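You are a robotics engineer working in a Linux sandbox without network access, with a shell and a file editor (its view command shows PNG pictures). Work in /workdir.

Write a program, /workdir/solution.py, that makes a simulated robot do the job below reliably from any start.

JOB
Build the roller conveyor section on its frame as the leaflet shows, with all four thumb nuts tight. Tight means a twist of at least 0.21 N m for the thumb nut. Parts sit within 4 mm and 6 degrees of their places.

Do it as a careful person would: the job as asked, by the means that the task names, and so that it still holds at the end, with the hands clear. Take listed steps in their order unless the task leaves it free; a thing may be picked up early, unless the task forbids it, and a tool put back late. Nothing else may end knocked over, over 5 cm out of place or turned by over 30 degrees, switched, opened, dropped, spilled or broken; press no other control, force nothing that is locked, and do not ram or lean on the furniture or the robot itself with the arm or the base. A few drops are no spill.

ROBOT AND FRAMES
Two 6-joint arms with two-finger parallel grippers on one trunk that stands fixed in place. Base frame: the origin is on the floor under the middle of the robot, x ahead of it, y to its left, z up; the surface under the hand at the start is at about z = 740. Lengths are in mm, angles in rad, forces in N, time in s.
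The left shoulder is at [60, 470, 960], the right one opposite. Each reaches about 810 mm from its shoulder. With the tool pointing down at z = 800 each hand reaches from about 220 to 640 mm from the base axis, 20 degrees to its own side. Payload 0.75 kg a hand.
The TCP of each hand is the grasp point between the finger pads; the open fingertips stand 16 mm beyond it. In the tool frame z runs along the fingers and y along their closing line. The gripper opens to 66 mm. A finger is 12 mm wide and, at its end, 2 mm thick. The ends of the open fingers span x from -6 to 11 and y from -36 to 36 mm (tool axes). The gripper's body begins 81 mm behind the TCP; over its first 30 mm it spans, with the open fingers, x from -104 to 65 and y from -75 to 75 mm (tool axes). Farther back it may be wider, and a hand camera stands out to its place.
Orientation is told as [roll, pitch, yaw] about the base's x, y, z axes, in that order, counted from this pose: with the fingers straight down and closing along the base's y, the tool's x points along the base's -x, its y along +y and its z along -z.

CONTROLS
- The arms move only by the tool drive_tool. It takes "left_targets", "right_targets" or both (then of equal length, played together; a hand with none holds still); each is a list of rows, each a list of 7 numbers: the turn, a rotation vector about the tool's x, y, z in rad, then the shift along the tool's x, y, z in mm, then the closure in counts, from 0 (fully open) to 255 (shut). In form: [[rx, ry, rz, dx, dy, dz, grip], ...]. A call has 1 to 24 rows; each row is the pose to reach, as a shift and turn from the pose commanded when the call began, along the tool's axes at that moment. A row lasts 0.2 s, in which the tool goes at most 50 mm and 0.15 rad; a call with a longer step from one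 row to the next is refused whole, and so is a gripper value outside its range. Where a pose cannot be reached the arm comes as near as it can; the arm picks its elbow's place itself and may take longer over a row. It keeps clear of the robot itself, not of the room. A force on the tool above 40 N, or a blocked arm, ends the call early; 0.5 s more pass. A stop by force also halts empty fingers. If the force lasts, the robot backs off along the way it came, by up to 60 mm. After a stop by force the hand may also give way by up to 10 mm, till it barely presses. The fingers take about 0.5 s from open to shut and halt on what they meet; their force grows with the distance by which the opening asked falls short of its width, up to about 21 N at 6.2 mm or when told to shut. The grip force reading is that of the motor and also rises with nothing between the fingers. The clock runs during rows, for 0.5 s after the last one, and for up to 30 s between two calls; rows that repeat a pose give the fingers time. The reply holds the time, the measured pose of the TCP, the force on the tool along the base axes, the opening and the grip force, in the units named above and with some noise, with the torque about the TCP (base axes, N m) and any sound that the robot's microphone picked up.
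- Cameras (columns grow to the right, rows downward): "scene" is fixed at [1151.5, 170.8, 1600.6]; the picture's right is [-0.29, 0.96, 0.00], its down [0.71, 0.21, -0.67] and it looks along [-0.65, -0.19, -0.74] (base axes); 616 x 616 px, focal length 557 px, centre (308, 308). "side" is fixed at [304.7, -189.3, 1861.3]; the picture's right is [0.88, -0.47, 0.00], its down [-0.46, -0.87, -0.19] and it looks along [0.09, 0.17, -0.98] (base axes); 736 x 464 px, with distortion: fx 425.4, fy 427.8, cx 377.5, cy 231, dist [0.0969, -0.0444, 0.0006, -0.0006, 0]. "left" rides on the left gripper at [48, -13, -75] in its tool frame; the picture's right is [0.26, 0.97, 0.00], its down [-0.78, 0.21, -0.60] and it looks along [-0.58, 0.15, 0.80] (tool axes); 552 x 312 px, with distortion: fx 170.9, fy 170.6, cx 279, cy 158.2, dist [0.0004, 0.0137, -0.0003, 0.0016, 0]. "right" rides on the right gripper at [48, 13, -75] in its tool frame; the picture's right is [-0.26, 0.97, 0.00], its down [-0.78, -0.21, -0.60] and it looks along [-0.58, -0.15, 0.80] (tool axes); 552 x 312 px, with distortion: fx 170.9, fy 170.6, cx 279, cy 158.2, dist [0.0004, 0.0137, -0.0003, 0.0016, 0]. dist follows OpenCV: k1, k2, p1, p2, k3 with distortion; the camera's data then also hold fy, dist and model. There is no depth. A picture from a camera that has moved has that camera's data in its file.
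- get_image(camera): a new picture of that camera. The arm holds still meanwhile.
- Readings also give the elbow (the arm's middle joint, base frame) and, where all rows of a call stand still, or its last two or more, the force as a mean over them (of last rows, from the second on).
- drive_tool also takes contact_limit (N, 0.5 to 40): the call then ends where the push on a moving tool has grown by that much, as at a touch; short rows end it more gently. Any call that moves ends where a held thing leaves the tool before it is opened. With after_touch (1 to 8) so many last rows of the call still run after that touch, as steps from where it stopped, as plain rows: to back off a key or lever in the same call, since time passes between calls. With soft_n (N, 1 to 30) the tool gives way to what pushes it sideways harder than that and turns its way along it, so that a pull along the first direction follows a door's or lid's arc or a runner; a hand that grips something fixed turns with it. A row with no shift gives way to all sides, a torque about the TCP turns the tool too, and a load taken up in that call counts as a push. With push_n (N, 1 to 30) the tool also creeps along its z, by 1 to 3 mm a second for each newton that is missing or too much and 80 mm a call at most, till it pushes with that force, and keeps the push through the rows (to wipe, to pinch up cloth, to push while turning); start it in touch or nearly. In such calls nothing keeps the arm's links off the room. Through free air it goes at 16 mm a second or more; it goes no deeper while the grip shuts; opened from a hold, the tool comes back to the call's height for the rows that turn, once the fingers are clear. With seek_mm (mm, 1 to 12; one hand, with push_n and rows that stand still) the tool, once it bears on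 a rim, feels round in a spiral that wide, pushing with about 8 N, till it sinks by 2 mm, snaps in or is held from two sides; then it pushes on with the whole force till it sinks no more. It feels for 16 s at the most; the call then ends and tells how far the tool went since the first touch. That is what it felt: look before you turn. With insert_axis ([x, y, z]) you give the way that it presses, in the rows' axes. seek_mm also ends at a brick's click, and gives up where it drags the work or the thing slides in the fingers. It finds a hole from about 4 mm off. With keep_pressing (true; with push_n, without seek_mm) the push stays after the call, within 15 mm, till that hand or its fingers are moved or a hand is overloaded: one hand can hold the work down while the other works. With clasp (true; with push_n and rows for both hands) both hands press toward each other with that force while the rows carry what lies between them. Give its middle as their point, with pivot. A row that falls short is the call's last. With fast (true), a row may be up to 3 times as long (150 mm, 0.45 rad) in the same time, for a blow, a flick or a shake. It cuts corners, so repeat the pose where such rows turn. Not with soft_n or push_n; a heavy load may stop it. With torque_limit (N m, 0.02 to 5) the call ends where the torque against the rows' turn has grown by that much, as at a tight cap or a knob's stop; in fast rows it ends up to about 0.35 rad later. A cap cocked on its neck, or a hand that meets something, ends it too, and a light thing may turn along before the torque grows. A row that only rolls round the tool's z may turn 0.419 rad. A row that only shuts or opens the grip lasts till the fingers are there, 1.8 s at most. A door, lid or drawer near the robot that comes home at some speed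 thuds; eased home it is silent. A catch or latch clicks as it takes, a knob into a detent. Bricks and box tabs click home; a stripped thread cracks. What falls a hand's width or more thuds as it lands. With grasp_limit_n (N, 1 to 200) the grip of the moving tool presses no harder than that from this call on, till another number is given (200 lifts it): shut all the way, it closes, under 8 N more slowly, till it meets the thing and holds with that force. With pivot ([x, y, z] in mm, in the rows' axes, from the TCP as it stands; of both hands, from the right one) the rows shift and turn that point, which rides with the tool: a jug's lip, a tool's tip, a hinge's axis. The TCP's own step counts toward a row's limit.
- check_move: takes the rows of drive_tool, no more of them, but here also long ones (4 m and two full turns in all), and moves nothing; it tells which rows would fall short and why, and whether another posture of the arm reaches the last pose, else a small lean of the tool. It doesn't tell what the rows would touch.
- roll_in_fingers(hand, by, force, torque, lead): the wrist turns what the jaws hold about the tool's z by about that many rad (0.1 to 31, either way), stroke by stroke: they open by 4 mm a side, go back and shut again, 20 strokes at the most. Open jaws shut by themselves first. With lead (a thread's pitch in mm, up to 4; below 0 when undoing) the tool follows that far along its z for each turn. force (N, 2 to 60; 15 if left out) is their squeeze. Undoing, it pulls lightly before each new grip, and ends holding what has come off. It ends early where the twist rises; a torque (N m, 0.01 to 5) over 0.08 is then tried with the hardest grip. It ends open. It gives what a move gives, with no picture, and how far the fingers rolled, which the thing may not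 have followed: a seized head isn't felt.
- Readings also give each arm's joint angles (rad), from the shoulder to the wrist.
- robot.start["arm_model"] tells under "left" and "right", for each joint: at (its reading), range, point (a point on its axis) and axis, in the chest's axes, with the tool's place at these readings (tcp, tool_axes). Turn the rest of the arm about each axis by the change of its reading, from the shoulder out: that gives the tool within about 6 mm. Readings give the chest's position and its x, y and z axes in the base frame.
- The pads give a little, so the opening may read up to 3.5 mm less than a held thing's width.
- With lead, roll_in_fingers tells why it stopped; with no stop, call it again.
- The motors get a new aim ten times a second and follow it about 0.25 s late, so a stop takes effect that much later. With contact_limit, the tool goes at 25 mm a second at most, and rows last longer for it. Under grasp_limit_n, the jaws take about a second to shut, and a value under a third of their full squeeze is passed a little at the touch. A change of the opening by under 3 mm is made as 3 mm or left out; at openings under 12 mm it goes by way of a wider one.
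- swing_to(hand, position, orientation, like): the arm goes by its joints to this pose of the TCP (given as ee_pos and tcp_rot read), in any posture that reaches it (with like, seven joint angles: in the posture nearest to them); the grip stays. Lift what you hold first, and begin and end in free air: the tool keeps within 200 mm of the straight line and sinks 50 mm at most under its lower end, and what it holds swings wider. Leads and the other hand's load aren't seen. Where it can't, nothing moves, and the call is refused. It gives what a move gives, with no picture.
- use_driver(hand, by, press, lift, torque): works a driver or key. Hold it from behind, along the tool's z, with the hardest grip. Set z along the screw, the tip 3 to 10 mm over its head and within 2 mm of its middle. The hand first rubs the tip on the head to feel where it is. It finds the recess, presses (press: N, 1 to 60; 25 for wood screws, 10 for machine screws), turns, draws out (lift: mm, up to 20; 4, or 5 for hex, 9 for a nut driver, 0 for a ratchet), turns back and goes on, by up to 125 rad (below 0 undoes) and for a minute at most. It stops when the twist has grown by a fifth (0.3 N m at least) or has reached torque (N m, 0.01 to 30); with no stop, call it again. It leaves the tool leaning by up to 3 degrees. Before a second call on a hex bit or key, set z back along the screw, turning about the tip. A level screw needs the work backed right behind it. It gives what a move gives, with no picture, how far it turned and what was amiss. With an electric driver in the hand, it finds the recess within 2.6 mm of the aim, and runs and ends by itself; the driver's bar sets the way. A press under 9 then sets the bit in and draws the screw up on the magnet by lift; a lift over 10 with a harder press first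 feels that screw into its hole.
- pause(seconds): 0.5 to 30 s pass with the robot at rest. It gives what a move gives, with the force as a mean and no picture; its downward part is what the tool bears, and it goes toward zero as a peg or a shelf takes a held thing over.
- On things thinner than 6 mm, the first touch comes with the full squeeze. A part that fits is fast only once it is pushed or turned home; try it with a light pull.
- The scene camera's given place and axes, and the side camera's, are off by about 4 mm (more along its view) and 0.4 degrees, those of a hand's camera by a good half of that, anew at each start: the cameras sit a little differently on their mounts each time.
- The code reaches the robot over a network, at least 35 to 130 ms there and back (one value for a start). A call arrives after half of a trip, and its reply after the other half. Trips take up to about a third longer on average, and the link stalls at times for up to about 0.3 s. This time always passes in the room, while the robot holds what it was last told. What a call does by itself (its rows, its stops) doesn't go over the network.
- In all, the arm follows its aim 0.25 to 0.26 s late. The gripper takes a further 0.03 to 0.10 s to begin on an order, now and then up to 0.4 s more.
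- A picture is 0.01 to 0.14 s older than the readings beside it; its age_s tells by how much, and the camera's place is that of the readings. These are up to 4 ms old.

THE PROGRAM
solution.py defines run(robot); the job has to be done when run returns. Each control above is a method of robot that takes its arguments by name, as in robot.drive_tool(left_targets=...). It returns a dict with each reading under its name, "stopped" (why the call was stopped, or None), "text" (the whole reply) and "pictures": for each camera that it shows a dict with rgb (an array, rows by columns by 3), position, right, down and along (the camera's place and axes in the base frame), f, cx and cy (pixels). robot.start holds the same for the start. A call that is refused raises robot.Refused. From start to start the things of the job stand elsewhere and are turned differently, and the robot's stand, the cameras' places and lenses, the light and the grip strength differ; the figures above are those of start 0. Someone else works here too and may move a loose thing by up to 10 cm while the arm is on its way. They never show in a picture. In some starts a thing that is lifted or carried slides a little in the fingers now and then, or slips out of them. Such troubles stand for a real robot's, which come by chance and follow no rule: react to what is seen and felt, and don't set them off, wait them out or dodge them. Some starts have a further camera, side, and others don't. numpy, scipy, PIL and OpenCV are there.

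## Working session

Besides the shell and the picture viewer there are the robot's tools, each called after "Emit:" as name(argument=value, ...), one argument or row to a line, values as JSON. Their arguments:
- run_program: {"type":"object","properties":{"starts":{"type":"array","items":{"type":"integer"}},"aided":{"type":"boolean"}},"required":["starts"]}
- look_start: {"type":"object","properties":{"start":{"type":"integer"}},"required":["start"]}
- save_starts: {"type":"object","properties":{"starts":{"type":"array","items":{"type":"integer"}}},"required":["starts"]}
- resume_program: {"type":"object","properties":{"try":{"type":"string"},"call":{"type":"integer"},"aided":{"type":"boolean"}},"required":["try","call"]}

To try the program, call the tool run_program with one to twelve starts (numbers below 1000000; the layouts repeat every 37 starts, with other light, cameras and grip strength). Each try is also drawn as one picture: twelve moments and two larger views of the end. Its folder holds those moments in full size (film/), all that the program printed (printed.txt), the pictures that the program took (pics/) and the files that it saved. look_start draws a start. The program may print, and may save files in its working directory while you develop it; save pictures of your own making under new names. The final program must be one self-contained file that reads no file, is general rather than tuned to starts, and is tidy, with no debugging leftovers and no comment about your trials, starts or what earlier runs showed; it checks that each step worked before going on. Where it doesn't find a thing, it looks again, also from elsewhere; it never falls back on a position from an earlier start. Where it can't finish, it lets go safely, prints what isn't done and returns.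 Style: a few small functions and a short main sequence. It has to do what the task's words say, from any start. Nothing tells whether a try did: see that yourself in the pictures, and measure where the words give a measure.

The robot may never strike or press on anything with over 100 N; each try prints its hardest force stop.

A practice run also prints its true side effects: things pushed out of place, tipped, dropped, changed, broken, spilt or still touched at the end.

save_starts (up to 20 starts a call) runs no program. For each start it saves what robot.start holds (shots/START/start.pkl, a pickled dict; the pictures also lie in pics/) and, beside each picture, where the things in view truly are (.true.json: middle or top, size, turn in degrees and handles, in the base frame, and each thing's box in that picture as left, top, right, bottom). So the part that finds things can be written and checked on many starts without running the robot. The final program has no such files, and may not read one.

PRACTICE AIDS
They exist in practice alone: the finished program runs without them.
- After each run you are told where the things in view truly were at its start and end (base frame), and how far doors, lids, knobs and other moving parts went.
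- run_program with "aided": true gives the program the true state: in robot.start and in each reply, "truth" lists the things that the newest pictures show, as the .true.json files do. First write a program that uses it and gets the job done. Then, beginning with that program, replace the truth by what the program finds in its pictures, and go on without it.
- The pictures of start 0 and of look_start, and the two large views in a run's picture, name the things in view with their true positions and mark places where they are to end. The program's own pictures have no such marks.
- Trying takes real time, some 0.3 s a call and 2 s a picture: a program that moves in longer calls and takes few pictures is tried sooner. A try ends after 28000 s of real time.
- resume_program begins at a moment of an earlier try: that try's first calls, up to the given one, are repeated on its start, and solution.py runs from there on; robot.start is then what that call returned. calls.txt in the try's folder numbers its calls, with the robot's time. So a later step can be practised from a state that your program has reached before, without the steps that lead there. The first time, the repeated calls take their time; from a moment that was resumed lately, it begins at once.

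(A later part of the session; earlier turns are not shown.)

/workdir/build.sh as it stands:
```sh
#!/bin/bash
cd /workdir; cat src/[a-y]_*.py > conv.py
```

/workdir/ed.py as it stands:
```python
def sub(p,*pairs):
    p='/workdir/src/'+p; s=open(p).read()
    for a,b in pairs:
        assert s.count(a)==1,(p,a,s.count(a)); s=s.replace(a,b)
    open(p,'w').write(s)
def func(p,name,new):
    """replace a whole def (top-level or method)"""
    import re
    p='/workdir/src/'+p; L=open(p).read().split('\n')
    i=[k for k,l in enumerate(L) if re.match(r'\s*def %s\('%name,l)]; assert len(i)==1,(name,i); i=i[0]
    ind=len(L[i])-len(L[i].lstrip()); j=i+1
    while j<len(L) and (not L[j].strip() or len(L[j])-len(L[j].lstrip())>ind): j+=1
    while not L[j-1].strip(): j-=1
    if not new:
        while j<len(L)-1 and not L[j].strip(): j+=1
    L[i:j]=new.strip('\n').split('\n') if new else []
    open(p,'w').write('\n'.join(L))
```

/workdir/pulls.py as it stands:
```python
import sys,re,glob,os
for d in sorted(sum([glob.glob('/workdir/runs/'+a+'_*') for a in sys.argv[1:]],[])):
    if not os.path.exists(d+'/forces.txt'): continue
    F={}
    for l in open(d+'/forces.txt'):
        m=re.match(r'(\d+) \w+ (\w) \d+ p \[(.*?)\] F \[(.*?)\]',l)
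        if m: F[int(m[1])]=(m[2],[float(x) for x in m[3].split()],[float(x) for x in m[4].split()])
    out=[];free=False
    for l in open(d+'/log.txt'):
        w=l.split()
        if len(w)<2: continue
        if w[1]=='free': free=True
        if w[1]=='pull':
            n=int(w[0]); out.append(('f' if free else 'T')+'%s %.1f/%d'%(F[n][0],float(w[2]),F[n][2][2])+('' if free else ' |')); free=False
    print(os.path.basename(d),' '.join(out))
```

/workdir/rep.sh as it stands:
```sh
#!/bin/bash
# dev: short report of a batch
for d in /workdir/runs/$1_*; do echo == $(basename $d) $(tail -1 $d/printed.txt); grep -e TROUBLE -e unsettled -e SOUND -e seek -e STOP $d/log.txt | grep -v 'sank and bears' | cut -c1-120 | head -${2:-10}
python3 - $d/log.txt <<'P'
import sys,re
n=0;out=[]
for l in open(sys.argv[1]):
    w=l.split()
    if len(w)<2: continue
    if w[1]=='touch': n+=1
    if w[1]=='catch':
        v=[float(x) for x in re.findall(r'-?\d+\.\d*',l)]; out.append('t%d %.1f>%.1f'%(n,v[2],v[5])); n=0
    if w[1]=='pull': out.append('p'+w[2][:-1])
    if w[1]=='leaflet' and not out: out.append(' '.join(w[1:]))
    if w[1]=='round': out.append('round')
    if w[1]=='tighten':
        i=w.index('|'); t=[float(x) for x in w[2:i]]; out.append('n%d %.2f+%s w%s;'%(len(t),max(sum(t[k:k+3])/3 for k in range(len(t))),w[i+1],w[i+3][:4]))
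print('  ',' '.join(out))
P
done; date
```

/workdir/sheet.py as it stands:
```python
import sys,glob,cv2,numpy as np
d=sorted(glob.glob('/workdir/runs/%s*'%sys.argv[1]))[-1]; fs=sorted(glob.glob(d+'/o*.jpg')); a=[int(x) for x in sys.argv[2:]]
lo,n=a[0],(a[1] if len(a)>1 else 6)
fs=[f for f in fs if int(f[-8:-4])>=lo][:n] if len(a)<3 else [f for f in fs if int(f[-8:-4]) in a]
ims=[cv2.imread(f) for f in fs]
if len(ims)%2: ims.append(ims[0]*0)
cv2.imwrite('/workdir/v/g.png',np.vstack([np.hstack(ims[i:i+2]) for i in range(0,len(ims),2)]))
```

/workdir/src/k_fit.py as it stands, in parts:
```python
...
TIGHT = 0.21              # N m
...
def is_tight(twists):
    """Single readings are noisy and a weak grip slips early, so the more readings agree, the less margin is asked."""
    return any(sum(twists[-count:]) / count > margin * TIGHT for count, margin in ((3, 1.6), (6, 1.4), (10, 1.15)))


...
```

```bash
cd /workdir && ./rep.sh 061 4 | sed 's/ p-\?[0-9.]*//g; s/leaflet \[[^]]*\] [-0-9.]* [0-9.]*//' | cut -c1-220; python3 pulls.py 061 | cut -c1-170
```

```text
== 061_start104 calls 914 cpu 70
    t3 6.2>5.1 n13 0.39+0.06 w28.1; t3 6.2>4.7 n14 0.37+0.01 w28.1; t4 6.1>4.8 n12 0.34+0.02 w28.5; t4 6.4>5.1 n13 0.34+0.03 w28.1;
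== 061_start105 calls 1024 cpu 95
336 seek [-2.   1.3  3.1]
357 seek [-2.7  1.5  3.3]
427 TROUBLE the guide bar has been moved
544 STOP drive_tool stopped in row 6 (right hand): the held thing left the tool; the commandedose is now the
    t3 6.3>4.8 n14 0.31+0.02 w28.6; t3 6.3>2.7 n26 0.27+0.04 w28.0; t3 7.1>2.5 n18 0.32+0.06 w27.8; t7 6.5>3.8 n29 0.37+0.07 w28.5;
== 061_start106 calls 869 cpu 66
    t3 6.3>5.1 n12 0.35+0.01 w28.1; t3 6.5>4.8 n11 0.36+0.02 w28.1; t5 6.3>4.8 n12 0.36+0.02 w28.1; t3 6.3>5.0 n11 0.34+0.03 w28.1;
== 061_start107 calls 894 cpu 67
    t3 6.1>4.6 n11 0.37+0.01 w28.8; t3 6.5>4.9 n11 0.37+0.03 w28.0; t3 6.2>4.8 n15 0.36+0.05 w28.0; t3 6.4>5.3 n11 0.36+0.01 w28.0;
== 061_start108 calls 894 cpu 67
    t3 6.6>4.8 n11 0.37+0.01 w28.0; t3 6.1>4.7 n10 0.35+0.03 w28.0; t3 6.2>4.8 n13 0.33+0.05 w28.0; t3 6.3>5.1 n10 0.34+0.06 w28.4;
== 061_start109 calls 915 cpu 79
107 TROUBLE the thumb nut has been moved
    t3 7.2>4.9 n13 0.39+0.03 w28.2; t3 6.6>5.1 n12 0.34+0.00 w28.5; t3 6.4>5.3 n11 0.38+0.06 w28.0; t3 6.4>4.4 n13 0.38+0.03 w28.0;
== 061_start110 calls 906 cpu 71
    t3 6.0>4.6 n11 0.37+0.02 w28.3; t3 6.4>4.6 n15 0.34+0.04 w28.3; t3 6.4>4.9 n16 0.31+0.05 w27.4; t3 6.3>5.0 n11 0.35+0.04 w28.3;
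== 061_start111 calls 815 cpu 64
    round t3 6.4>4.8 n11 0.35+0.00 w27.9; t3 6.4>5.1 n11 0.38+0.05 w28.8; t3 6.4>4.8 n10 0.34+0.05 w27.9; t3 6.3>5.1 n15 0.37+0.05 w27.9;
== 061_start112 calls 1055 cpu 97
135 TROUBLE the thumb nut has been moved
581 STOP drive_tool stopped in row 5 (right hand): the held thing left the tool; the commandedose is now the
581 TROUBLE the right arm was stopped: stopped in row 5 (right hand): the held thing left the tool; the commandedose i
    t3 6.2>5.1 n12 0.37+0.01 w28.1; t4 5.6>4.2 n11 0.38+0.03 w28.1; t3 6.7>4.9 n10 0.35+0.07 w28.1; t8 6.1>4.7 n12 0.34+0.01 w28.1;
== 061_start113 calls 977 cpu 83
511 TROUBLE the guide bar has been moved
    t4 6.2>4.7 n13 0.38+0.04 w28.1; t3 6.4>4.9 n15 0.37+0.02 w28.1; t3 6.3>5.2 n11 0.34+0.01 w28.1; t3 6.2>5.0 n10 0.34+0.04 w28.5;
== 061_start114 calls 873 cpu 63
    t4 5.8>4.5 n13 0.36+0.02 w28.3; t3 6.3>5.1 n13 0.35+0.04 w28.3; t3 6.4>5.3 n16 0.35+0.03 w28.3; t3 6.5>4.9 n12 0.36+0.02 w28.3;
== 061_start115 calls 963 cpu 81
    t3 6.6>4.9 n12 0.41+0.06 w28.2; t3 6.2>5.2 n12 0.37+0.03 w28.2; t3 6.5>4.9 n14 0.36+0.07 w28.2; t3 6.3>4.9 n11 0.37+0.03 w28.2;
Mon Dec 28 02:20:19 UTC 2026
061_start104 fr -0.7/-7 Tr 5.5/-23 | fr -0.4/-7 Tr 7.3/-19 | fl -2.2/-6 Tl 7.7/-20 | fl 0.2/-7 Tl 6.4/-16 |
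061_start105 fr -0.1/-7 Tr 6.6/-19 | fr 0.4/-6 Tr 7.9/-16 | fl 0.4/-7 Tl 5.9/-18 | fl -0.8/-6 Tl 7.5/-17 |
061_start106 fr -3.1/-6 Tr 7.0/-23 | fr 1.0/-8 Tr 6.4/-17 | fl -0.6/-7 Tl 7.0/-20 | fl -2.0/-4 Tl 7.8/-15 |
061_start107 fr -0.3/-7 Tr 7.1/-24 | fr -1.3/-7 Tr 7.0/-17 | fl 0.1/-6 Tl 7.0/-19 | fl -2.0/-6 Tl 3.9/-16 |
061_start108 fr -0.5/-8 Tr 6.6/-20 | fr 0.3/-5 Tr 7.3/-17 | fl -0.2/-6 Tl 6.7/-20 | fl -1.2/-6 Tl 6.3/-14 |
061_start109 fr -1.2/-7 Tr 6.6/-23 | fr -0.6/-7 Tr 7.0/-18 | fl -0.6/-6 Tl 7.2/-21 | fl -0.5/-6 Tl 6.8/-17 |
061_start110 fr -1.2/-7 Tr 6.8/-22 | fr 0.6/-5 Tr 7.5/-17 | fl -0.7/-6 Tl 7.6/-17 | fl -0.1/-6 Tl 6.3/-16 |
061_start111 fr -0.2/-8 Tr 6.4/-21 | fr -2.9/-5 Tr 7.4/-17 | fl 0.1/-7 Tl 6.4/-21 | fl -0.1/-5 Tl 8.0/-16 |
061_start112 fr -1.5/-7 Tr 6.6/-19 | fr -1.5/-6 Tr 7.1/-14 | fl -0.3/-7 Tl 7.3/-20 | fl -0.3/-6 Tl 7.2/-15 |
061_start113 fr -2.7/-7 Tr 5.3/-23 | fr -1.4/-7 Tr 6.7/-18 | fl -1.1/-7 Tl 7.8/-18 | fl -1.7/-4 Tl 8.0/-15 |
061_start114 fr -1.6/-7 Tr 6.2/-23 | fr -0.3/-5 Tr 6.5/-17 | fl 1.6/-6 Tl 8.1/-18 | fl 1.3/-6 Tl 7.5/-13 |
061_start115 fr -0.9/-7 Tr 7.0/-23 | fr -0.8/-6 Tr 7.3/-16 | fl -1.3/-6 Tl 7.4/-18 | fl -1.1/-6 Tl 6.5/-15 |
```

```bash
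cd /workdir && grep tighten runs/061_start105/log.txt | cut -c1-220; grep -h tighten runs/0{49,51,58,61}_*/log.txt | python3 -c "
import sys,numpy as np
R=[]
for l in sys.stdin:
    w=l.split(); i=w.index('|'); t=[float(x) for x in w[2:i]]; R.append((np.mean(t[-6:]) if len(t)>20 else np.mean(t[-3:]),len(t),float(w[i+1]),' '.join(w[2:i][-14:])))
R.sort()
for r in R[:8]: print('%.2f'%r[0],*r[1:])
print(len(R))"; grep -A3 -B8 'seek' runs/061_start105/log.txt | cut -c1-130 | head -40
```

```text
702 tighten 0.00 0.05 0.05 -0.01 0.07 0.10 0.14 0.22 0.28 0.27 0.31 0.32 0.30 0.31 | 0.02 1.86 28.60
800 tighten 0.00 -0.00 0.01 0.02 -0.01 0.09 0.12 0.17 0.25 0.18 0.14 0.22 0.28 0.19 0.21 -0.01 0.25 0.25 0.26 0.28 0.27 0.25 0.10 0.23 0.27 0.27 | 0.04 -2.01 28.00
882 tighten 0.00 -0.03 -0.01 -0.00 0.05 0.03 0.06 0.04 0.18 0.18 0.32 0.30 0.34 0.31 0.17 0.21 0.22 0.26 | 0.06 2.50 27.80
983 tighten 0.00 0.01 0.04 0.04 0.05 0.02 -0.01 -0.01 -0.03 -0.06 -0.05 -0.08 0.01 -0.04 -0.04 -0.01 0.01 -0.00 0.01 0.03 0.02 0.08 0.03 0.11 0.27 0.29 0.34 0.37 0.40 | 0.07 -0.44 28.50
0.20 16 0.05 0.01 0.05 0.02 0.01 0.13 0.20 0.27 0.34 0.37 0.28 0.22 0.14 0.15 0.32
0.21 16 0.01 0.04 0.07 0.04 0.02 0.15 0.16 0.31 0.36 0.32 0.30 0.30 0.08 0.24 0.30
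0.22 16 0.01 0.06 0.04 0.01 0.09 0.15 0.19 0.31 0.33 0.30 0.25 0.22 0.16 0.19 0.32
0.23 18 0.06 0.05 0.03 0.06 0.04 0.18 0.18 0.32 0.30 0.34 0.31 0.17 0.21 0.22 0.26
0.23 26 0.04 0.28 0.19 0.21 -0.01 0.25 0.25 0.26 0.28 0.27 0.25 0.10 0.23 0.27 0.27
0.24 17 0.05 0.02 0.02 -0.05 0.06 0.14 0.22 0.30 0.32 0.31 0.28 0.25 0.13 0.30 0.29
0.25 37 -0.01 0.09 0.13 0.14 0.12 0.15 0.12 -0.03 0.01 0.16 0.13 0.15 0.26 0.44 0.33
0.25 17 0.03 -0.05 0.00 0.02 0.13 0.16 0.22 0.24 0.22 0.26 0.30 0.29 0.29 0.26 0.20
180
317 sight brake roller 0.85 [ 0.  -0.   0.6 -0.8  0.3 -0.3]
320 still brake roller 1.00 [-0.  -0.  -0.1  1.2  0.3  0.2]
330 slip? (0.51 37) (0.52 38) [ 0.  -1.4 -0.1  0.  -0.2 -0.5] [ 0.   1.5  0.5 -0.6  0.2 -5. ]
330 held False (0.31 13) [ 0.  -1.4 -0.2  0.1  0.5 -0.9] [0.8 0.5 0.1 0.6 0.1 0.6]
332 line [-0.1 -0.2 30.8] 1.27
333 lower 15.00 [-0.5  0.8 14.6]
334 lower 5.00 [-0.3  0.5  5.9]
335 lower -5.00 [-0.2  0.4  4. ]
336 seek [-2.   1.3  3.1]
348 slip? (0.59 44) (0.51 39) [-0.  -2.8 -0.  -1.3 -0.1 -0.3] [ 0.  -6.2  0.   0.7  0.1 -1. ]
348 held False (0.74 31) [ 0.  -3.6 -0.3 -1.  -0.   0.8] [0.8 0.3 0.1 0.5 0.1 0.4]
353 line [ 0.1  0.5 30.8] 1.22
354 lower 15.00 [-1.3  0.3 13.8]
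355 lower 5.00 [-0.1 -0.   7.6]
356 lower -5.00 [ 0.3 -0.2  4. ]
357 seek [-2.7  1.5  3.3]
369 slip? (0.63 45) (0.55 42) [ 0.  -1.7  0.2 -0.8  0.2 -1. ] [ 0.  -2.8 -0.   0.8 -0.1 -3.6]
369 held False (0.67 28) [ 0.  -2.  -0.4 -0.7 -0.1 -1.1] [0.8 0.4 0.1 0.6 0.1 0.4]
374 line [-0.1 -0.7 30.6] 1.19
```

```bash
cd /workdir && cat > /tmp/e.py <<'E'
from ed import *
func('k_fit.py','is_tight','''def is_tight(twists):
    """Single readings are noisy and a weak grip slips early, so the more readings agree, the less margin is asked."""
    return any(len(twists) > count and np.median(twists[-count:]) > margin * TIGHT
               for count, margin in ((3, 1.6), (6, 1.4), (10, 1.25), (25, 1.05)))''')
E
python3 /tmp/e.py; ./build.sh; cat src/a_geom.py src/f_calib.py
```

```text
"""Builds the roller conveyor section that the leaflet shows."""
import collections
import itertools

import cv2
import numpy as np
from scipy.spatial.transform import Rotation

TABLE = 740.0
DOWN = np.diag([-1.0, 1.0, -1.0, 1.0])      # fingers straight down, closing along y


LOG = CHECKPOINT = lambda *values: None


class Trouble(Exception):
    """A step did not go as planned."""


# ---------------------------------------------------------------- poses

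def at(x=0.0, y=0.0, z=0.0):
    pose = np.eye(4)
    pose[:3, 3] = x, y, z
    return pose


def turn(axis, angle):
    i, j = (axis + 1) % 3, (axis + 2) % 3
    pose = np.eye(4)
    pose[i, i] = pose[j, j] = np.cos(angle)
    pose[j, i] = np.sin(angle)
    pose[i, j] = -pose[j, i]
    return pose


def flat(x, y, yaw, z=TABLE):
    return at(x, y, z) @ turn(2, yaw)


def yaw_of(pose):
    return np.arctan2(pose[1, 0], pose[0, 0])


def inverse(pose):
    result = np.eye(4)
    result[:3, :3] = pose[:3, :3].T
    result[:3, 3] = -pose[:3, :3].T @ pose[:3, 3]
    return result


def apply(pose, points):
    return np.asarray(points) @ pose[:3, :3].T + pose[:3, 3]


def from_step(step):
    """The pose of a step, given as a rotation vector and a shift."""
    pose = at(*step[3:])
    pose[:3, :3] = cv2.Rodrigues(np.array(step[:3], float))[0]
    return pose


def step_between(first, second):
    pose = inverse(first) @ second
    return np.r_[Rotation.from_matrix(pose[:3, :3]).as_rotvec(), pose[:3, 3]]


def twists_in(pose, twists):
    """Small motions given in the base frame, as steps of that pose."""
    rotation, origin = pose[:3, :3], pose[:3, 3]
    return np.c_[twists[:, :3] @ rotation, (twists[:, 3:] + np.cross(twists[:, :3], origin)) @ rotation]


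def twists_of(pose):
    """The six small motions about and along the axes of a pose, in the base frame."""
    return twists_in(inverse(pose), np.eye(6))


def wrapped(angle, period=2 * np.pi):
    return (angle + period / 2) % period - period / 2


def grid(*axes):
    return np.array(list(itertools.product(*axes)), float)


# ---------------------------------------------------------------- what the robot knows of its cell

class Calibration:
    """Finds both arms' errors and the frame's place from all sightings of the frame."""
    FLOOR = np.diag(np.repeat([0.0005, 0.15], 3) ** 2)

    def __init__(self, arms, frame):
        self.arms, self.frame = arms, frame
        self.places = np.array([[*frame.place[:2], yaw_of(frame.pose)]])
        self.spreads = [np.array([60, 60, 0.2])]
        self.first_guess = self.places[0].copy()
        self.sightings = []

    def loosen(self, by):
        """From now on the frame may lie that many mm from where it was."""
        self.places = np.vstack([self.places, [*self.frame.place[:2], yaw_of(self.frame.pose)]])
        self.spreads.append(by * np.array([1, 1, 1 / 200]))

    def add(self, arm, seen, information):
        root = np.linalg.cholesky(np.linalg.inv(2 * np.linalg.inv(information) + self.FLOOR)).T
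        self.sightings.append((arm, arm.joints, seen, root, len(self.places) - 1))
        for _ in range(3):
            self.improve()
        self.frame.pose = flat(*self.places[-1])

    def improve(self):
        size, count = len(ERROR_SPREAD), self.places.size
        links = np.eye(count) - np.eye(count, k=-3)
        prior = np.zeros((2 * size + count,) * 2)
        prior[:-count, :-count] = np.diag(np.tile(1 / ERROR_SPREAD, 2))
        prior[-count:, -count:] = links / np.concatenate(self.spreads)[:, None]
        state = np.r_[self.arms[0].errors, self.arms[1].errors, (self.places - self.first_guess).ravel()]
        slopes, misses = [], []
        for arm, joints, seen, root, epoch in self.sightings:
            frame, (camera, twists) = flat(*self.places[epoch]), arm.camera(joints)
            slope, first = np.zeros((6, len(state))), size * self.arms.index(arm)
            slope[:, first:first + size] = -twists_in(frame, twists).T
            first = 2 * size + 3 * epoch
            slope[3:5, first:first + 2], slope[2, first + 2] = frame[:2, :2].T, 1
            slopes.append(root @ slope)
            misses.append(root @ step_between(camera @ seen, frame))
        slopes, misses, weights = np.array(slopes), np.array(misses), np.ones(len(misses))
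        for _ in range(4):
            rows = np.vstack([prior, *(slopes * weights[:, None, None])])
            step = -np.linalg.solve(rows.T @ rows, rows.T @ np.r_[prior @ state, (misses * weights[:, None]).ravel()])
            weights = (1 + ((misses + slopes @ step) ** 2).sum(1) / 20) ** -0.5
        self.arms[0].errors += step[:size]
        self.arms[1].errors += step[size:2 * size]
        self.places += step[2 * size:].reshape(-1, 3)
```

Emit:
run_program(
  starts=[116,117,118,119,120,121,122,123,124,125,126,127],
)

```text
start 116: the program ran to its end; ended at 1429 s after 841 calls; force stops 0; side effects: none; picture: runs/062_start116/film.png
truly, at the start (base frame, mm): steel roller middle [343.0, 345.0, 761.0], turned 0.0 degrees; steel roller middle [451.0, 345.0, 761.0], turned 180.0 degrees; steel roller middle [499.0, 345.0, 761.0], turned 0.0 degrees; brake roller middle [395.0, 345.0, 761.0], turned 0.0 degrees; steel roller middle [603.0, 345.0, 761.0], turned 0.0 degrees; brake roller middle [551.0, 345.0, 761.0], turned 0.0 degrees; end stop middle [520.0, -315.0, 789.0], turned -90.0 degrees; guide bar middle [489.0, -180.0, 748.0], turned 3.0 degrees; guide bar middle [464.0, -249.0, 748.0], turned 0.0 degrees; thumb nut middle [313.0, 223.0, 748.0], turned 33.0 degrees; thumb nut middle [644.0, 194.0, 748.0], turned -95.0 degrees; thumb nut middle [297.0, 95.0, 748.0], turned -7.0 degrees; thumb nut middle [321.0, -8.0, 748.0], turned 89.0 degrees; conveyor frame middle [500.0, 50.0, 777.0], turned -90.0 degrees
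truly, at the end (base frame, mm): steel roller middle [501.0, 84.0, 780.0], turned 90.0 degrees; steel roller middle [500.0, 134.0, 780.0], turned -90.0 degrees; steel roller middle [498.0, -16.0, 780.0], turned 90.0 degrees; brake roller middle [497.0, -66.0, 780.0], turned 90.0 degrees; steel roller middle [501.0, 184.0, 780.0], turned 90.0 degrees; brake roller middle [499.0, 34.0, 780.0], turned 90.0 degrees; end stop middle [497.0, -103.0, 791.0], turned -91.0 degrees; guide bar middle [412.0, 50.0, 796.0], turned -90.0 degrees; guide bar middle [589.0, 50.0, 796.0], turned -90.0 degrees; thumb nut middle [411.0, 160.0, 812.0], turned 162.0 degrees; thumb nut middle [589.0, 159.0, 812.0], turned 93.0 degrees; thumb nut middle [588.0, -61.0, 812.0], turned 175.0 degrees; thumb nut middle [410.0, -60.0, 812.0], turned -137.0 degrees
calls 841 cpu 51

start 117: the program ran to its end; ended at 1442 s after 835 calls; force stops 1, the hardest at 40 N; side effects: none; picture: runs/062_start117/film.png
truly, at the start (base frame, mm): steel roller middle [343.0, 295.0, 761.0], turned 0.0 degrees; steel roller middle [451.0, 295.0, 761.0], turned 180.0 degrees; steel roller middle [499.0, 295.0, 761.0], turned 0.0 degrees; brake roller middle [395.0, 295.0, 761.0], turned 0.0 degrees; steel roller middle [603.0, 295.0, 761.0], turned 0.0 degrees; brake roller middle [551.0, 295.0, 761.0], turned 0.0 degrees; end stop middle [520.0, -365.0, 789.0], turned -90.0 degrees; guide bar middle [460.0, -220.0, 748.0], turned -4.0 degrees; guide bar middle [440.0, -310.0, 748.0], turned 1.0 degrees; thumb nut middle [340.0, -98.0, 748.0], turned 71.0 degrees; thumb nut middle [283.0, 26.0, 748.0], turned -17.0 degrees; thumb nut middle [326.0, -153.0, 748.0], turned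 73.0 degrees; thumb nut middle [348.0, -38.0, 748.0], turned -17.0 degrees; conveyor frame middle [500.0, 0.0, 777.0], turned -90.0 degrees
truly, at the end (base frame, mm): steel roller middle [497.0, 34.0, 780.0], turned 90.0 degrees; steel roller middle [497.0, 85.0, 780.0], turned -90.0 degrees; steel roller middle [496.0, -65.0, 780.0], turned -90.0 degrees; brake roller middle [498.0, -115.0, 780.0], turned 90.0 degrees; steel roller middle [499.0, 135.0, 780.0], turned 90.0 degrees; brake roller middle [496.0, -16.0, 780.0], turned 90.0 degrees; end stop middle [496.0, -151.0, 791.0], turned -90.0 degrees; guide bar middle [407.0, 1.0, 796.0], turned -90.0 degrees; guide bar middle [585.0, -1.0, 796.0], turned -90.0 degrees; thumb nut middle [585.0, -110.0, 812.0], turned -168.0 degrees; thumb nut middle [408.0, 110.0, 812.0], turned 121.0 degrees; thumb nut middle [407.0, -110.0, 812.0], turned 163.0 degrees; thumb nut middle [586.0, 110.0, 812.0], turned 90.0 degrees
calls 835 cpu 55

start 118: the program ran to its end; ended at 1529 s after 857 calls; force stops 0; side effects: none; picture: runs/062_start118/film.png
truly, at the start (base frame, mm): steel roller middle [393.0, 295.0, 761.0], turned 0.0 degrees; steel roller middle [501.0, 295.0, 761.0], turned 180.0 degrees; steel roller middle [549.0, 295.0, 761.0], turned 0.0 degrees; brake roller middle [445.0, 295.0, 761.0], turned 0.0 degrees; steel roller middle [653.0, 295.0, 761.0], turned 0.0 degrees; brake roller middle [601.0, 295.0, 761.0], turned 0.0 degrees; end stop middle [570.0, -365.0, 789.0], turned -90.0 degrees; guide bar middle [561.0, -214.0, 748.0], turned 2.0 degrees; guide bar middle [498.0, -303.0, 748.0], turned 2.0 degrees; thumb nut middle [403.0, -142.0, 748.0], turned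 174.0 degrees; thumb nut middle [340.0, 151.0, 748.0], turned -41.0 degrees; thumb nut middle [405.0, 64.0, 748.0], turned 120.0 degrees; thumb nut middle [357.0, -23.0, 748.0], turned -174.0 degrees; conveyor frame middle [550.0, 0.0, 777.0], turned -90.0 degrees
truly, at the end (base frame, mm): steel roller middle [546.0, 35.0, 780.0], turned 90.0 degrees; steel roller middle [545.0, 86.0, 780.0], turned -90.0 degrees; steel roller middle [546.0, -65.0, 780.0], turned 90.0 degrees; brake roller middle [546.0, -115.0, 780.0], turned 90.0 degrees; steel roller middle [547.0, 136.0, 780.0], turned -90.0 degrees; brake roller middle [546.0, -15.0, 780.0], turned 90.0 degrees; end stop middle [547.0, -151.0, 791.0], turned -90.0 degrees; guide bar middle [458.0, 1.0, 796.0], turned -90.0 degrees; guide bar middle [636.0, 2.0, 796.0], turned -90.0 degrees; thumb nut middle [457.0, -109.0, 812.0], turned -38.0 degrees; thumb nut middle [457.0, 111.0, 812.0], turned 83.0 degrees; thumb nut middle [635.0, 111.0, 812.0], turned -111.0 degrees; thumb nut middle [635.0, -109.0, 812.0], turned -60.0 degrees
calls 857 cpu 60

start 119: the program ran to its end; ended at 1514 s after 900 calls; force stops 0; side effects: none; picture: runs/062_start119/film.png
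truly, at the start (base frame, mm): steel roller middle [393.0, 245.0, 761.0], turned 0.0 degrees; steel roller middle [501.0, 245.0, 761.0], turned 180.0 degrees; steel roller middle [549.0, 245.0, 761.0], turned 0.0 degrees; brake roller middle [445.0, 245.0, 761.0], turned 0.0 degrees; steel roller middle [653.0, 245.0, 761.0], turned 0.0 degrees; brake roller middle [601.0, 245.0, 761.0], turned 0.0 degrees; end stop middle [570.0, -415.0, 789.0], turned -90.0 degrees; guide bar middle [487.0, -273.0, 748.0], turned 5.0 degrees; guide bar middle [535.0, -342.0, 748.0], turned 2.0 degrees; thumb nut middle [388.0, -6.0, 748.0], turned -80.0 degrees; thumb nut middle [406.0, 123.0, 748.0], turned 178.0 degrees; thumb nut middle [371.0, -73.0, 748.0], turned -31.0 degrees; thumb nut middle [333.0, 36.0, 748.0], turned -26.0 degrees; conveyor frame middle [550.0, -50.0, 777.0], turned -90.0 degrees
truly, at the end (base frame, mm): steel roller middle [548.0, -15.0, 780.0], turned 90.0 degrees; steel roller middle [549.0, 35.0, 780.0], turned -90.0 degrees; steel roller middle [547.0, -114.0, 780.0], turned -90.0 degrees; brake roller middle [549.0, -164.0, 780.0], turned 90.0 degrees; steel roller middle [548.0, 85.0, 780.0], turned -90.0 degrees; brake roller middle [547.0, -65.0, 780.0], turned 90.0 degrees; end stop middle [550.0, -201.0, 791.0], turned -90.0 degrees; guide bar middle [460.0, -49.0, 796.0], turned -90.0 degrees; guide bar middle [638.0, -49.0, 796.0], turned -90.0 degrees; thumb nut middle [637.0, -159.0, 812.0], turned 40.0 degrees; thumb nut middle [459.0, 60.0, 812.0], turned -63.0 degrees; thumb nut middle [459.0, -160.0, 812.0], turned 88.0 degrees; thumb nut middle [637.0, 61.0, 812.0], turned 131.0 degrees
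calls 900 cpu 59

start 120: the program ran to its end; ended at 799 s after 451 calls; force stops 0; side effects: none; picture: runs/062_start120/film.png
truly, at the start (base frame, mm): steel roller middle [343.0, 295.0, 761.0], turned 0.0 degrees; steel roller middle [451.0, 295.0, 761.0], turned 180.0 degrees; steel roller middle [499.0, 295.0, 761.0], turned 0.0 degrees; brake roller middle [395.0, 295.0, 761.0], turned 0.0 degrees; steel roller middle [603.0, 295.0, 761.0], turned 0.0 degrees; brake roller middle [551.0, 295.0, 761.0], turned 0.0 degrees; end stop middle [520.0, -365.0, 789.0], turned -90.0 degrees; guide bar middle [459.0, -219.0, 748.0], turned 4.0 degrees; guide bar middle [471.0, -304.0, 748.0], turned -5.0 degrees; thumb nut middle [311.0, 106.0, 748.0], turned 157.0 degrees; thumb nut middle [326.0, 25.0, 748.0], turned 10.0 degrees; thumb nut middle [294.0, -71.0, 748.0], turned 68.0 degrees; thumb nut middle [340.0, -141.0, 748.0], turned -170.0 degrees; conveyor frame middle [500.0, 0.0, 777.0], turned -90.0 degrees; conveyor leaflet middle [762.0, 2.0, 873.0], turned -88.0 degrees
truly, at the end (base frame, mm): steel roller middle [343.0, 295.0, 761.0], turned 0.0 degrees; steel roller middle [451.0, 295.0, 761.0], turned 180.0 degrees; steel roller middle [499.0, 295.0, 761.0], turned 0.0 degrees; brake roller middle [395.0, 295.0, 761.0], turned 0.0 degrees; steel roller middle [603.0, 295.0, 761.0], turned 0.0 degrees; brake roller middle [551.0, 295.0, 761.0], turned 0.0 degrees; end stop middle [520.0, -365.0, 789.0], turned -90.0 degrees; guide bar middle [459.0, -219.0, 748.0], turned 4.0 degrees; guide bar middle [471.0, -304.0, 748.0], turned -5.0 degrees; thumb nut middle [311.0, 106.0, 748.0], turned 157.0 degrees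; thumb nut middle [326.0, 25.0, 748.0], turned 10.0 degrees; thumb nut middle [294.0, -71.0, 748.0], turned 68.0 degrees; thumb nut middle [437.0, -440.0, 748.0], turned 175.0 degrees
Setback: the thumb nut has been moved
Setback: the thumb nut has been moved
Setback: the thumb nut has been moved
Setback: not found: brake roller
Setback: the thumb nut is not where it was
Not done: steel roller to slot 5; steel roller to slot 3; steel roller to slot 2; steel roller to slot 1; brake roller to slot 6; brake roller to slot 4; end stop to its channel; guide bar to the near rail; guide bar to the far rail; thumb nut to the stud at -89, -110; thumb nut to the stud at +89, -110; thumb nut to the stud at -89, +110; thumb nut to the stud at +89, +110
calls 451 cpu 130

start 121: the program ran to its end; ended at 1432 s after 854 calls; force stops 0; side effects: none; picture: runs/062_start121/film.png
truly, at the start (base frame, mm): steel roller middle [293.0, 395.0, 761.0], turned 0.0 degrees; steel roller middle [401.0, 395.0, 761.0], turned 180.0 degrees; steel roller middle [449.0, 395.0, 761.0], turned 0.0 degrees; brake roller middle [345.0, 395.0, 761.0], turned 0.0 degrees; steel roller middle [553.0, 395.0, 761.0], turned 0.0 degrees; brake roller middle [501.0, 395.0, 761.0], turned 0.0 degrees; end stop middle [470.0, -265.0, 789.0], turned -90.0 degrees; guide bar middle [483.0, -393.0, 748.0], turned -154.0 degrees; guide bar middle [429.0, -184.0, 748.0], turned -4.0 degrees; thumb nut middle [594.0, 146.0, 748.0], turned -176.0 degrees; thumb nut middle [296.0, 49.0, 748.0], turned 87.0 degrees; thumb nut middle [301.0, 175.0, 748.0], turned 5.0 degrees; thumb nut middle [341.0, -121.0, 748.0], turned -74.0 degrees; conveyor frame middle [450.0, 100.0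, 777.0], turned -90.0 degrees
truly, at the end (base frame, mm): steel roller middle [451.0, 233.0, 780.0], turned 90.0 degrees; steel roller middle [449.0, 133.0, 780.0], turned -90.0 degrees; steel roller middle [449.0, 33.0, 780.0], turned -90.0 degrees; brake roller middle [447.0, 83.0, 780.0], turned 90.0 degrees; steel roller middle [450.0, 183.0, 780.0], turned 90.0 degrees; brake roller middle [448.0, -17.0, 780.0], turned 90.0 degrees; end stop middle [447.0, -54.0, 791.0], turned -91.0 degrees; guide bar middle [538.0, 98.0, 796.0], turned 90.0 degrees; guide bar middle [360.0, 99.0, 796.0], turned -90.0 degrees; thumb nut middle [538.0, 208.0, 812.0], turned -123.0 degrees; thumb nut middle [537.0, -12.0, 812.0], turned -168.0 degrees; thumb nut middle [360.0, 209.0, 812.0], turned 95.0 degrees; thumb nut middle [359.0, -11.0, 812.0], turned 89.0 degrees
calls 854 cpu 53

start 122: the program ran to its end; ended at 1656 s after 979 calls; force stops 0; side effects: none; picture: runs/062_start122/film.png
truly, at the start (base frame, mm): steel roller middle [343.0, 345.0, 761.0], turned 0.0 degrees; steel roller middle [451.0, 345.0, 761.0], turned 180.0 degrees; steel roller middle [499.0, 345.0, 761.0], turned 0.0 degrees; brake roller middle [395.0, 345.0, 761.0], turned 0.0 degrees; steel roller middle [603.0, 345.0, 761.0], turned 0.0 degrees; brake roller middle [551.0, 345.0, 761.0], turned 0.0 degrees; end stop middle [520.0, -315.0, 789.0], turned -90.0 degrees; guide bar middle [449.0, -169.0, 748.0], turned 1.0 degrees; guide bar middle [481.0, -252.0, 748.0], turned -10.0 degrees; thumb nut middle [302.0, 134.0, 748.0], turned 35.0 degrees; thumb nut middle [283.0, 205.0, 748.0], turned -16.0 degrees; thumb nut middle [353.0, -35.0, 748.0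], turned -107.0 degrees; thumb nut middle [363.0, 120.0, 748.0], turned 3.0 degrees; conveyor frame middle [500.0, 50.0, 777.0], turned -90.0 degrees
truly, at the end (base frame, mm): steel roller middle [500.0, 82.0, 780.0], turned 89.0 degrees; steel roller middle [502.0, 132.0, 780.0], turned -90.0 degrees; steel roller middle [499.0, -18.0, 780.0], turned 89.0 degrees; brake roller middle [500.0, -68.0, 780.0], turned 89.0 degrees; steel roller middle [501.0, 182.0, 780.0], turned 89.0 degrees; brake roller middle [499.0, 32.0, 780.0], turned 89.0 degrees; end stop middle [497.0, -105.0, 791.0], turned -91.0 degrees; guide bar middle [411.0, 48.0, 796.0], turned -90.0 degrees; guide bar middle [589.0, 46.0, 796.0], turned -91.0 degrees; thumb nut middle [590.0, 157.0, 812.0], turned 139.0 degrees; thumb nut middle [412.0, 158.0, 812.0], turned 96.0 degrees; thumb nut middle [588.0, -63.0, 812.0], turned 44.0 degrees; thumb nut middle [410.0, -62.0, 812.0], turned 91.0 degrees
Setback: the hand was disturbed as it turned a thumb nut
calls 979 cpu 56

start 123: the program ran to its end; ended at 2006 s after 1229 calls; force stops 0; side effects: none; picture: runs/062_start123/film.png
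truly, at the start (base frame, mm): steel roller middle [343.0, 345.0, 761.0], turned 0.0 degrees; steel roller middle [451.0, 345.0, 761.0], turned 180.0 degrees; steel roller middle [499.0, 345.0, 761.0], turned 0.0 degrees; brake roller middle [395.0, 345.0, 761.0], turned 0.0 degrees; steel roller middle [603.0, 345.0, 761.0], turned 0.0 degrees; brake roller middle [551.0, 345.0, 761.0], turned 0.0 degrees; end stop middle [520.0, -315.0, 789.0], turned -90.0 degrees; guide bar middle [421.0, -179.0, 748.0], turned 10.0 degrees; guide bar middle [477.0, -274.0, 748.0], turned 179.0 degrees; thumb nut middle [361.0, 95.0, 748.0], turned 112.0 degrees; thumb nut middle [298.0, 107.0, 748.0], turned -121.0 degrees; thumb nut middle [343.0, 28.0, 748.0], turned -88.0 degrees; thumb nut middle [417.0, -334.0, 748.0], turned 72.0 degrees; conveyor frame middle [500.0, 50.0, 777.0], turned -90.0 degrees
truly, at the end (base frame, mm): steel roller middle [349.0, -24.0, 780.0], turned 115.0 degrees; steel roller middle [328.0, 21.0, 780.0], turned -65.0 degrees; steel roller middle [392.0, -114.0, 780.0], turned 115.0 degrees; brake roller middle [414.0, -159.0, 780.0], turned 115.0 degrees; steel roller middle [307.0, 66.0, 780.0], turned 115.0 degrees; brake roller middle [372.0, -69.0, 780.0], turned 115.0 degrees; end stop middle [429.0, -192.0, 791.0], turned -65.0 degrees; guide bar middle [286.0, -92.0, 796.0], turned -65.0 degrees; guide bar middle [446.0, -17.0, 796.0], turned 115.0 degrees; thumb nut middle [399.0, 83.0, 812.0], turned -130.0 degrees; thumb nut middle [238.0, 7.0, 812.0], turned 3.0 degrees; thumb nut middle [493.0, -116.0, 812.0], turned 66.0 degrees; thumb nut middle [332.0, -192.0, 812.0], turned -66.0 degrees
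Setback: a thumb nut does not sit straight on its stud
Setback: the thumb nut has been moved
Setback: the left hand met something on its way down
Setback: the left hand met something on its way down
Setback: the left hand met something on its way down
Setback: the left hand met something on its way down
Setback: the left hand met something on its way down
Setback: the left hand met something on its way down
Not done: frame to where it stood
calls 1229 cpu 97

start 124: the program ran to its end; ended at 1598 s after 927 calls; force stops 0; side effects: none; picture: runs/062_start124/film.png
truly, at the start (base frame, mm): steel roller middle [443.0, 345.0, 761.0], turned 0.0 degrees; steel roller middle [551.0, 345.0, 761.0], turned 180.0 degrees; steel roller middle [599.0, 345.0, 761.0], turned 0.0 degrees; brake roller middle [495.0, 345.0, 761.0], turned 0.0 degrees; steel roller middle [703.0, 345.0, 761.0], turned 0.0 degrees; brake roller middle [651.0, 345.0, 761.0], turned 0.0 degrees; end stop middle [620.0, -315.0, 789.0], turned -90.0 degrees; guide bar middle [614.0, -166.0, 748.0], turned 0.0 degrees; guide bar middle [730.0, -242.0, 748.0], turned -6.0 degrees; thumb nut middle [396.0, -185.0, 748.0], turned -95.0 degrees; thumb nut middle [393.0, -34.0, 748.0], turned 177.0 degrees; thumb nut middle [428.0, 207.0, 748.0], turned 99.0 degrees; thumb nut middle [445.0, 40.0, 748.0], turned 26.0 degrees; conveyor frame middle [600.0, 50.0, 777.0], turned -90.0 degrees
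truly, at the end (base frame, mm): steel roller middle [598.0, 83.0, 780.0], turned 90.0 degrees; steel roller middle [598.0, 134.0, 780.0], turned -90.0 degrees; steel roller middle [598.0, -17.0, 780.0], turned 90.0 degrees; brake roller middle [598.0, -67.0, 780.0], turned 90.0 degrees; steel roller middle [599.0, 183.0, 780.0], turned -90.0 degrees; brake roller middle [597.0, 34.0, 780.0], turned -90.0 degrees; end stop middle [597.0, -104.0, 791.0], turned -91.0 degrees; guide bar middle [510.0, 50.0, 796.0], turned 90.0 degrees; guide bar middle [687.0, 47.0, 796.0], turned 89.0 degrees; thumb nut middle [509.0, -61.0, 812.0], turned 57.0 degrees; thumb nut middle [687.0, -62.0, 812.0], turned -47.0 degrees; thumb nut middle [510.0, 159.0, 812.0], turned -141.0 degrees; thumb nut middle [688.0, 158.0, 812.0], turned 173.0 degrees
Setback: the thumb nut is not where it was
calls 927 cpu 72

start 125: the program ran to its end; ended at 1522 s after 934 calls; force stops 0; side effects: none; picture: runs/062_start125/film.png
truly, at the start (base frame, mm): steel roller middle [393.0, 295.0, 761.0], turned 0.0 degrees; steel roller middle [501.0, 295.0, 761.0], turned 180.0 degrees; steel roller middle [549.0, 295.0, 761.0], turned 0.0 degrees; brake roller middle [445.0, 295.0, 761.0], turned 0.0 degrees; steel roller middle [653.0, 295.0, 761.0], turned 0.0 degrees; brake roller middle [601.0, 295.0, 761.0], turned 0.0 degrees; end stop middle [570.0, -365.0, 789.0], turned -90.0 degrees; guide bar middle [606.0, -225.0, 748.0], turned 1.0 degrees; guide bar middle [579.0, -292.0, 748.0], turned -177.0 degrees; thumb nut middle [405.0, -36.0, 748.0], turned 78.0 degrees; thumb nut middle [339.0, 268.0, 748.0], turned -82.0 degrees; thumb nut middle [384.0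, 154.0, 748.0], turned 126.0 degrees; thumb nut middle [386.0, 28.0, 748.0], turned -170.0 degrees; conveyor frame middle [550.0, 0.0, 777.0], turned -90.0 degrees
truly, at the end (base frame, mm): steel roller middle [549.0, 34.0, 780.0], turned 90.0 degrees; steel roller middle [548.0, 85.0, 780.0], turned -90.0 degrees; steel roller middle [546.0, -65.0, 780.0], turned 90.0 degrees; brake roller middle [547.0, -115.0, 780.0], turned -90.0 degrees; steel roller middle [549.0, 135.0, 780.0], turned -90.0 degrees; brake roller middle [547.0, -16.0, 780.0], turned 90.0 degrees; end stop middle [547.0, -152.0, 791.0], turned -90.0 degrees; guide bar middle [459.0, -1.0, 796.0], turned -90.0 degrees; guide bar middle [636.0, -1.0, 796.0], turned 90.0 degrees; thumb nut middle [458.0, -110.0, 812.0], turned -125.0 degrees; thumb nut middle [459.0, 110.0, 812.0], turned 32.0 degrees; thumb nut middle [637.0, 109.0, 812.0], turned -93.0 degrees; thumb nut middle [636.0, -111.0, 812.0], turned -8.0 degrees
calls 934 cpu 60

start 126: the program ran to its end; ended at 1476 s after 836 calls; force stops 0; side effects: none; picture: runs/062_start126/film.png
truly, at the start (base frame, mm): steel roller middle [393.0, 395.0, 761.0], turned 0.0 degrees; steel roller middle [501.0, 395.0, 761.0], turned 180.0 degrees; steel roller middle [549.0, 395.0, 761.0], turned 0.0 degrees; brake roller middle [445.0, 395.0, 761.0], turned 0.0 degrees; steel roller middle [653.0, 395.0, 761.0], turned 0.0 degrees; brake roller middle [601.0, 395.0, 761.0], turned 0.0 degrees; end stop middle [570.0, -265.0, 789.0], turned -90.0 degrees; guide bar middle [522.0, -125.0, 748.0], turned -1.0 degrees; guide bar middle [490.0, -198.0, 748.0], turned 3.0 degrees; thumb nut middle [375.0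, 251.0, 748.0], turned -30.0 degrees; thumb nut middle [354.0, 45.0, 748.0], turned -94.0 degrees; thumb nut middle [379.0, 130.0, 748.0], turned 93.0 degrees; thumb nut middle [361.0, -24.0, 748.0], turned -106.0 degrees; conveyor frame middle [550.0, 100.0, 777.0], turned -90.0 degrees
truly, at the end (base frame, mm): steel roller middle [547.0, 133.0, 780.0], turned 90.0 degrees; steel roller middle [548.0, 184.0, 780.0], turned -90.0 degrees; steel roller middle [547.0, 34.0, 780.0], turned 90.0 degrees; brake roller middle [546.0, -17.0, 780.0], turned 90.0 degrees; steel roller middle [549.0, 234.0, 780.0], turned -90.0 degrees; brake roller middle [547.0, 83.0, 780.0], turned 90.0 degrees; end stop middle [545.0, -53.0, 791.0], turned -91.0 degrees; guide bar middle [459.0, 100.0, 796.0], turned 90.0 degrees; guide bar middle [637.0, 99.0, 796.0], turned 90.0 degrees; thumb nut middle [459.0, 209.0, 812.0], turned 71.0 degrees; thumb nut middle [635.0, -12.0, 812.0], turned 84.0 degrees; thumb nut middle [637.0, 208.0, 812.0], turned -122.0 degrees; thumb nut middle [457.0, -11.0, 812.0], turned 40.0 degrees
calls 836 cpu 50

start 127: the program ran to its end; ended at 1506 s after 886 calls; force stops 0; side effects: none; picture: runs/062_start127/film.png
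truly, at the start (base frame, mm): steel roller middle [443.0, 395.0, 761.0], turned 0.0 degrees; steel roller middle [551.0, 395.0, 761.0], turned 180.0 degrees; steel roller middle [599.0, 395.0, 761.0], turned 0.0 degrees; brake roller middle [495.0, 395.0, 761.0], turned 0.0 degrees; steel roller middle [703.0, 395.0, 761.0], turned 0.0 degrees; brake roller middle [651.0, 395.0, 761.0], turned 0.0 degrees; end stop middle [620.0, -265.0, 789.0], turned -90.0 degrees; guide bar middle [544.0, -150.0, 748.0], turned 6.0 degrees; guide bar middle [579.0, -332.0, 748.0], turned -176.0 degrees; thumb nut middle [441.0, 174.0, 748.0], turned -88.0 degrees; thumb nut middle [410.0, 33.0, 748.0], turned 15.0 degrees; thumb nut middle [375.0, 273.0, 748.0], turned 35.0 degrees; thumb nut middle [423.0, -54.0, 748.0], turned -39.0 degrees; conveyor frame middle [600.0, 100.0, 777.0], turned -90.0 degrees
truly, at the end (base frame, mm): steel roller middle [599.0, 134.0, 780.0], turned 90.0 degrees; steel roller middle [599.0, 184.0, 780.0], turned -91.0 degrees; steel roller middle [597.0, 35.0, 780.0], turned -91.0 degrees; brake roller middle [596.0, -16.0, 780.0], turned 90.0 degrees; steel roller middle [599.0, 234.0, 780.0], turned -90.0 degrees; brake roller middle [598.0, 85.0, 780.0], turned -91.0 degrees; end stop middle [596.0, -52.0, 791.0], turned -91.0 degrees; guide bar middle [509.0, 100.0, 796.0], turned 90.0 degrees; guide bar middle [686.0, 99.0, 796.0], turned 89.0 degrees; thumb nut middle [687.0, 209.0, 812.0], turned 56.0 degrees; thumb nut middle [685.0, -11.0, 812.0], turned 171.0 degrees; thumb nut middle [509.0, 210.0, 812.0], turned 154.0 degrees; thumb nut middle [507.0, -10.0, 812.0], turned 107.0 degrees
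calls 886 cpu 52
```

```bash
cd /workdir && cut -c1-130 runs/062_start120/log.txt | head -40; python3 sheet.py 062_start120 $(grep -e still -e 'sight' runs/062_start120/log.txt | sed -n 3,6p | cut -d' ' -f1)
```

```text
105 leaflet [765.5   3.4] 2.19 250.00
105 move thumb nut [ 338.8 -142.4  748.5] [ 435.  -440.   748.5] right 0.91
108 sight thumb nut 0.79 [-0.   0.   0.   0.6  1.5 -0. ]
111 still thumb nut 0.56 [ 0.  -0.   0.  -0.3  0.1 -0. ]
124 move thumb nut [310.3 105.5 748.5] [435.  440.  748.5] left 0.84
129 sight thumb nut 0.22 [ 0.   0.   0.   0.3 -0.4 -0. ]
133 sight thumb nut 0.39 [-0.   0.   0.   0.5 -0.4 -0. ]
136 still thumb nut 0.00 [ 0.   0.   0.  -0.  -0.2 -0.1]
136 TROUBLE the thumb nut has been moved
206 leaflet [765.5   3.4] 2.19 250.00
206 move thumb nut [310.3 106.1 748.5] [435.  440.  748.5] left 0.83
210 sight thumb nut 0.23 [ 0.   0.   0.   0.4 -0.4 -0. ]
214 sight thumb nut 0.31 [-0.  -0.   0.   0.2 -0.7 -0. ]
218 still thumb nut 0.06 [ 0.  -0.   0.  -0.1 -0.3 -0.1]
218 TROUBLE the thumb nut has been moved
288 leaflet [765.5   3.4] 2.19 250.00
288 move thumb nut [310.  106.7 748.5] [435.  440.  748.5] left 0.84
292 sight thumb nut 0.38 [-0.  -0.  -0.   0.5 -1.   0. ]
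296 sight thumb nut 0.31 [ 0.   0.   0.   0.6 -1.6 -0. ]
299 still thumb nut 0.00 [ 0.  -0.   0.  -0.3 -0.  -0.1]
299 TROUBLE the thumb nut has been moved
369 TROUBLE not found: brake roller
438 leaflet [765.5   3.4] 2.19 250.00
438 move thumb nut [310.9 106.6 748.5] [435.  440.  748.5] left 0.83
442 sight thumb nut 0.24 [-0.  -0.  -0.  -0.5 -0.8  0. ]
446 sight thumb nut 0.24 [ 0.   0.   0.  -0.2 -1.1 -0.1]
446 TROUBLE the thumb nut is not where it was
```

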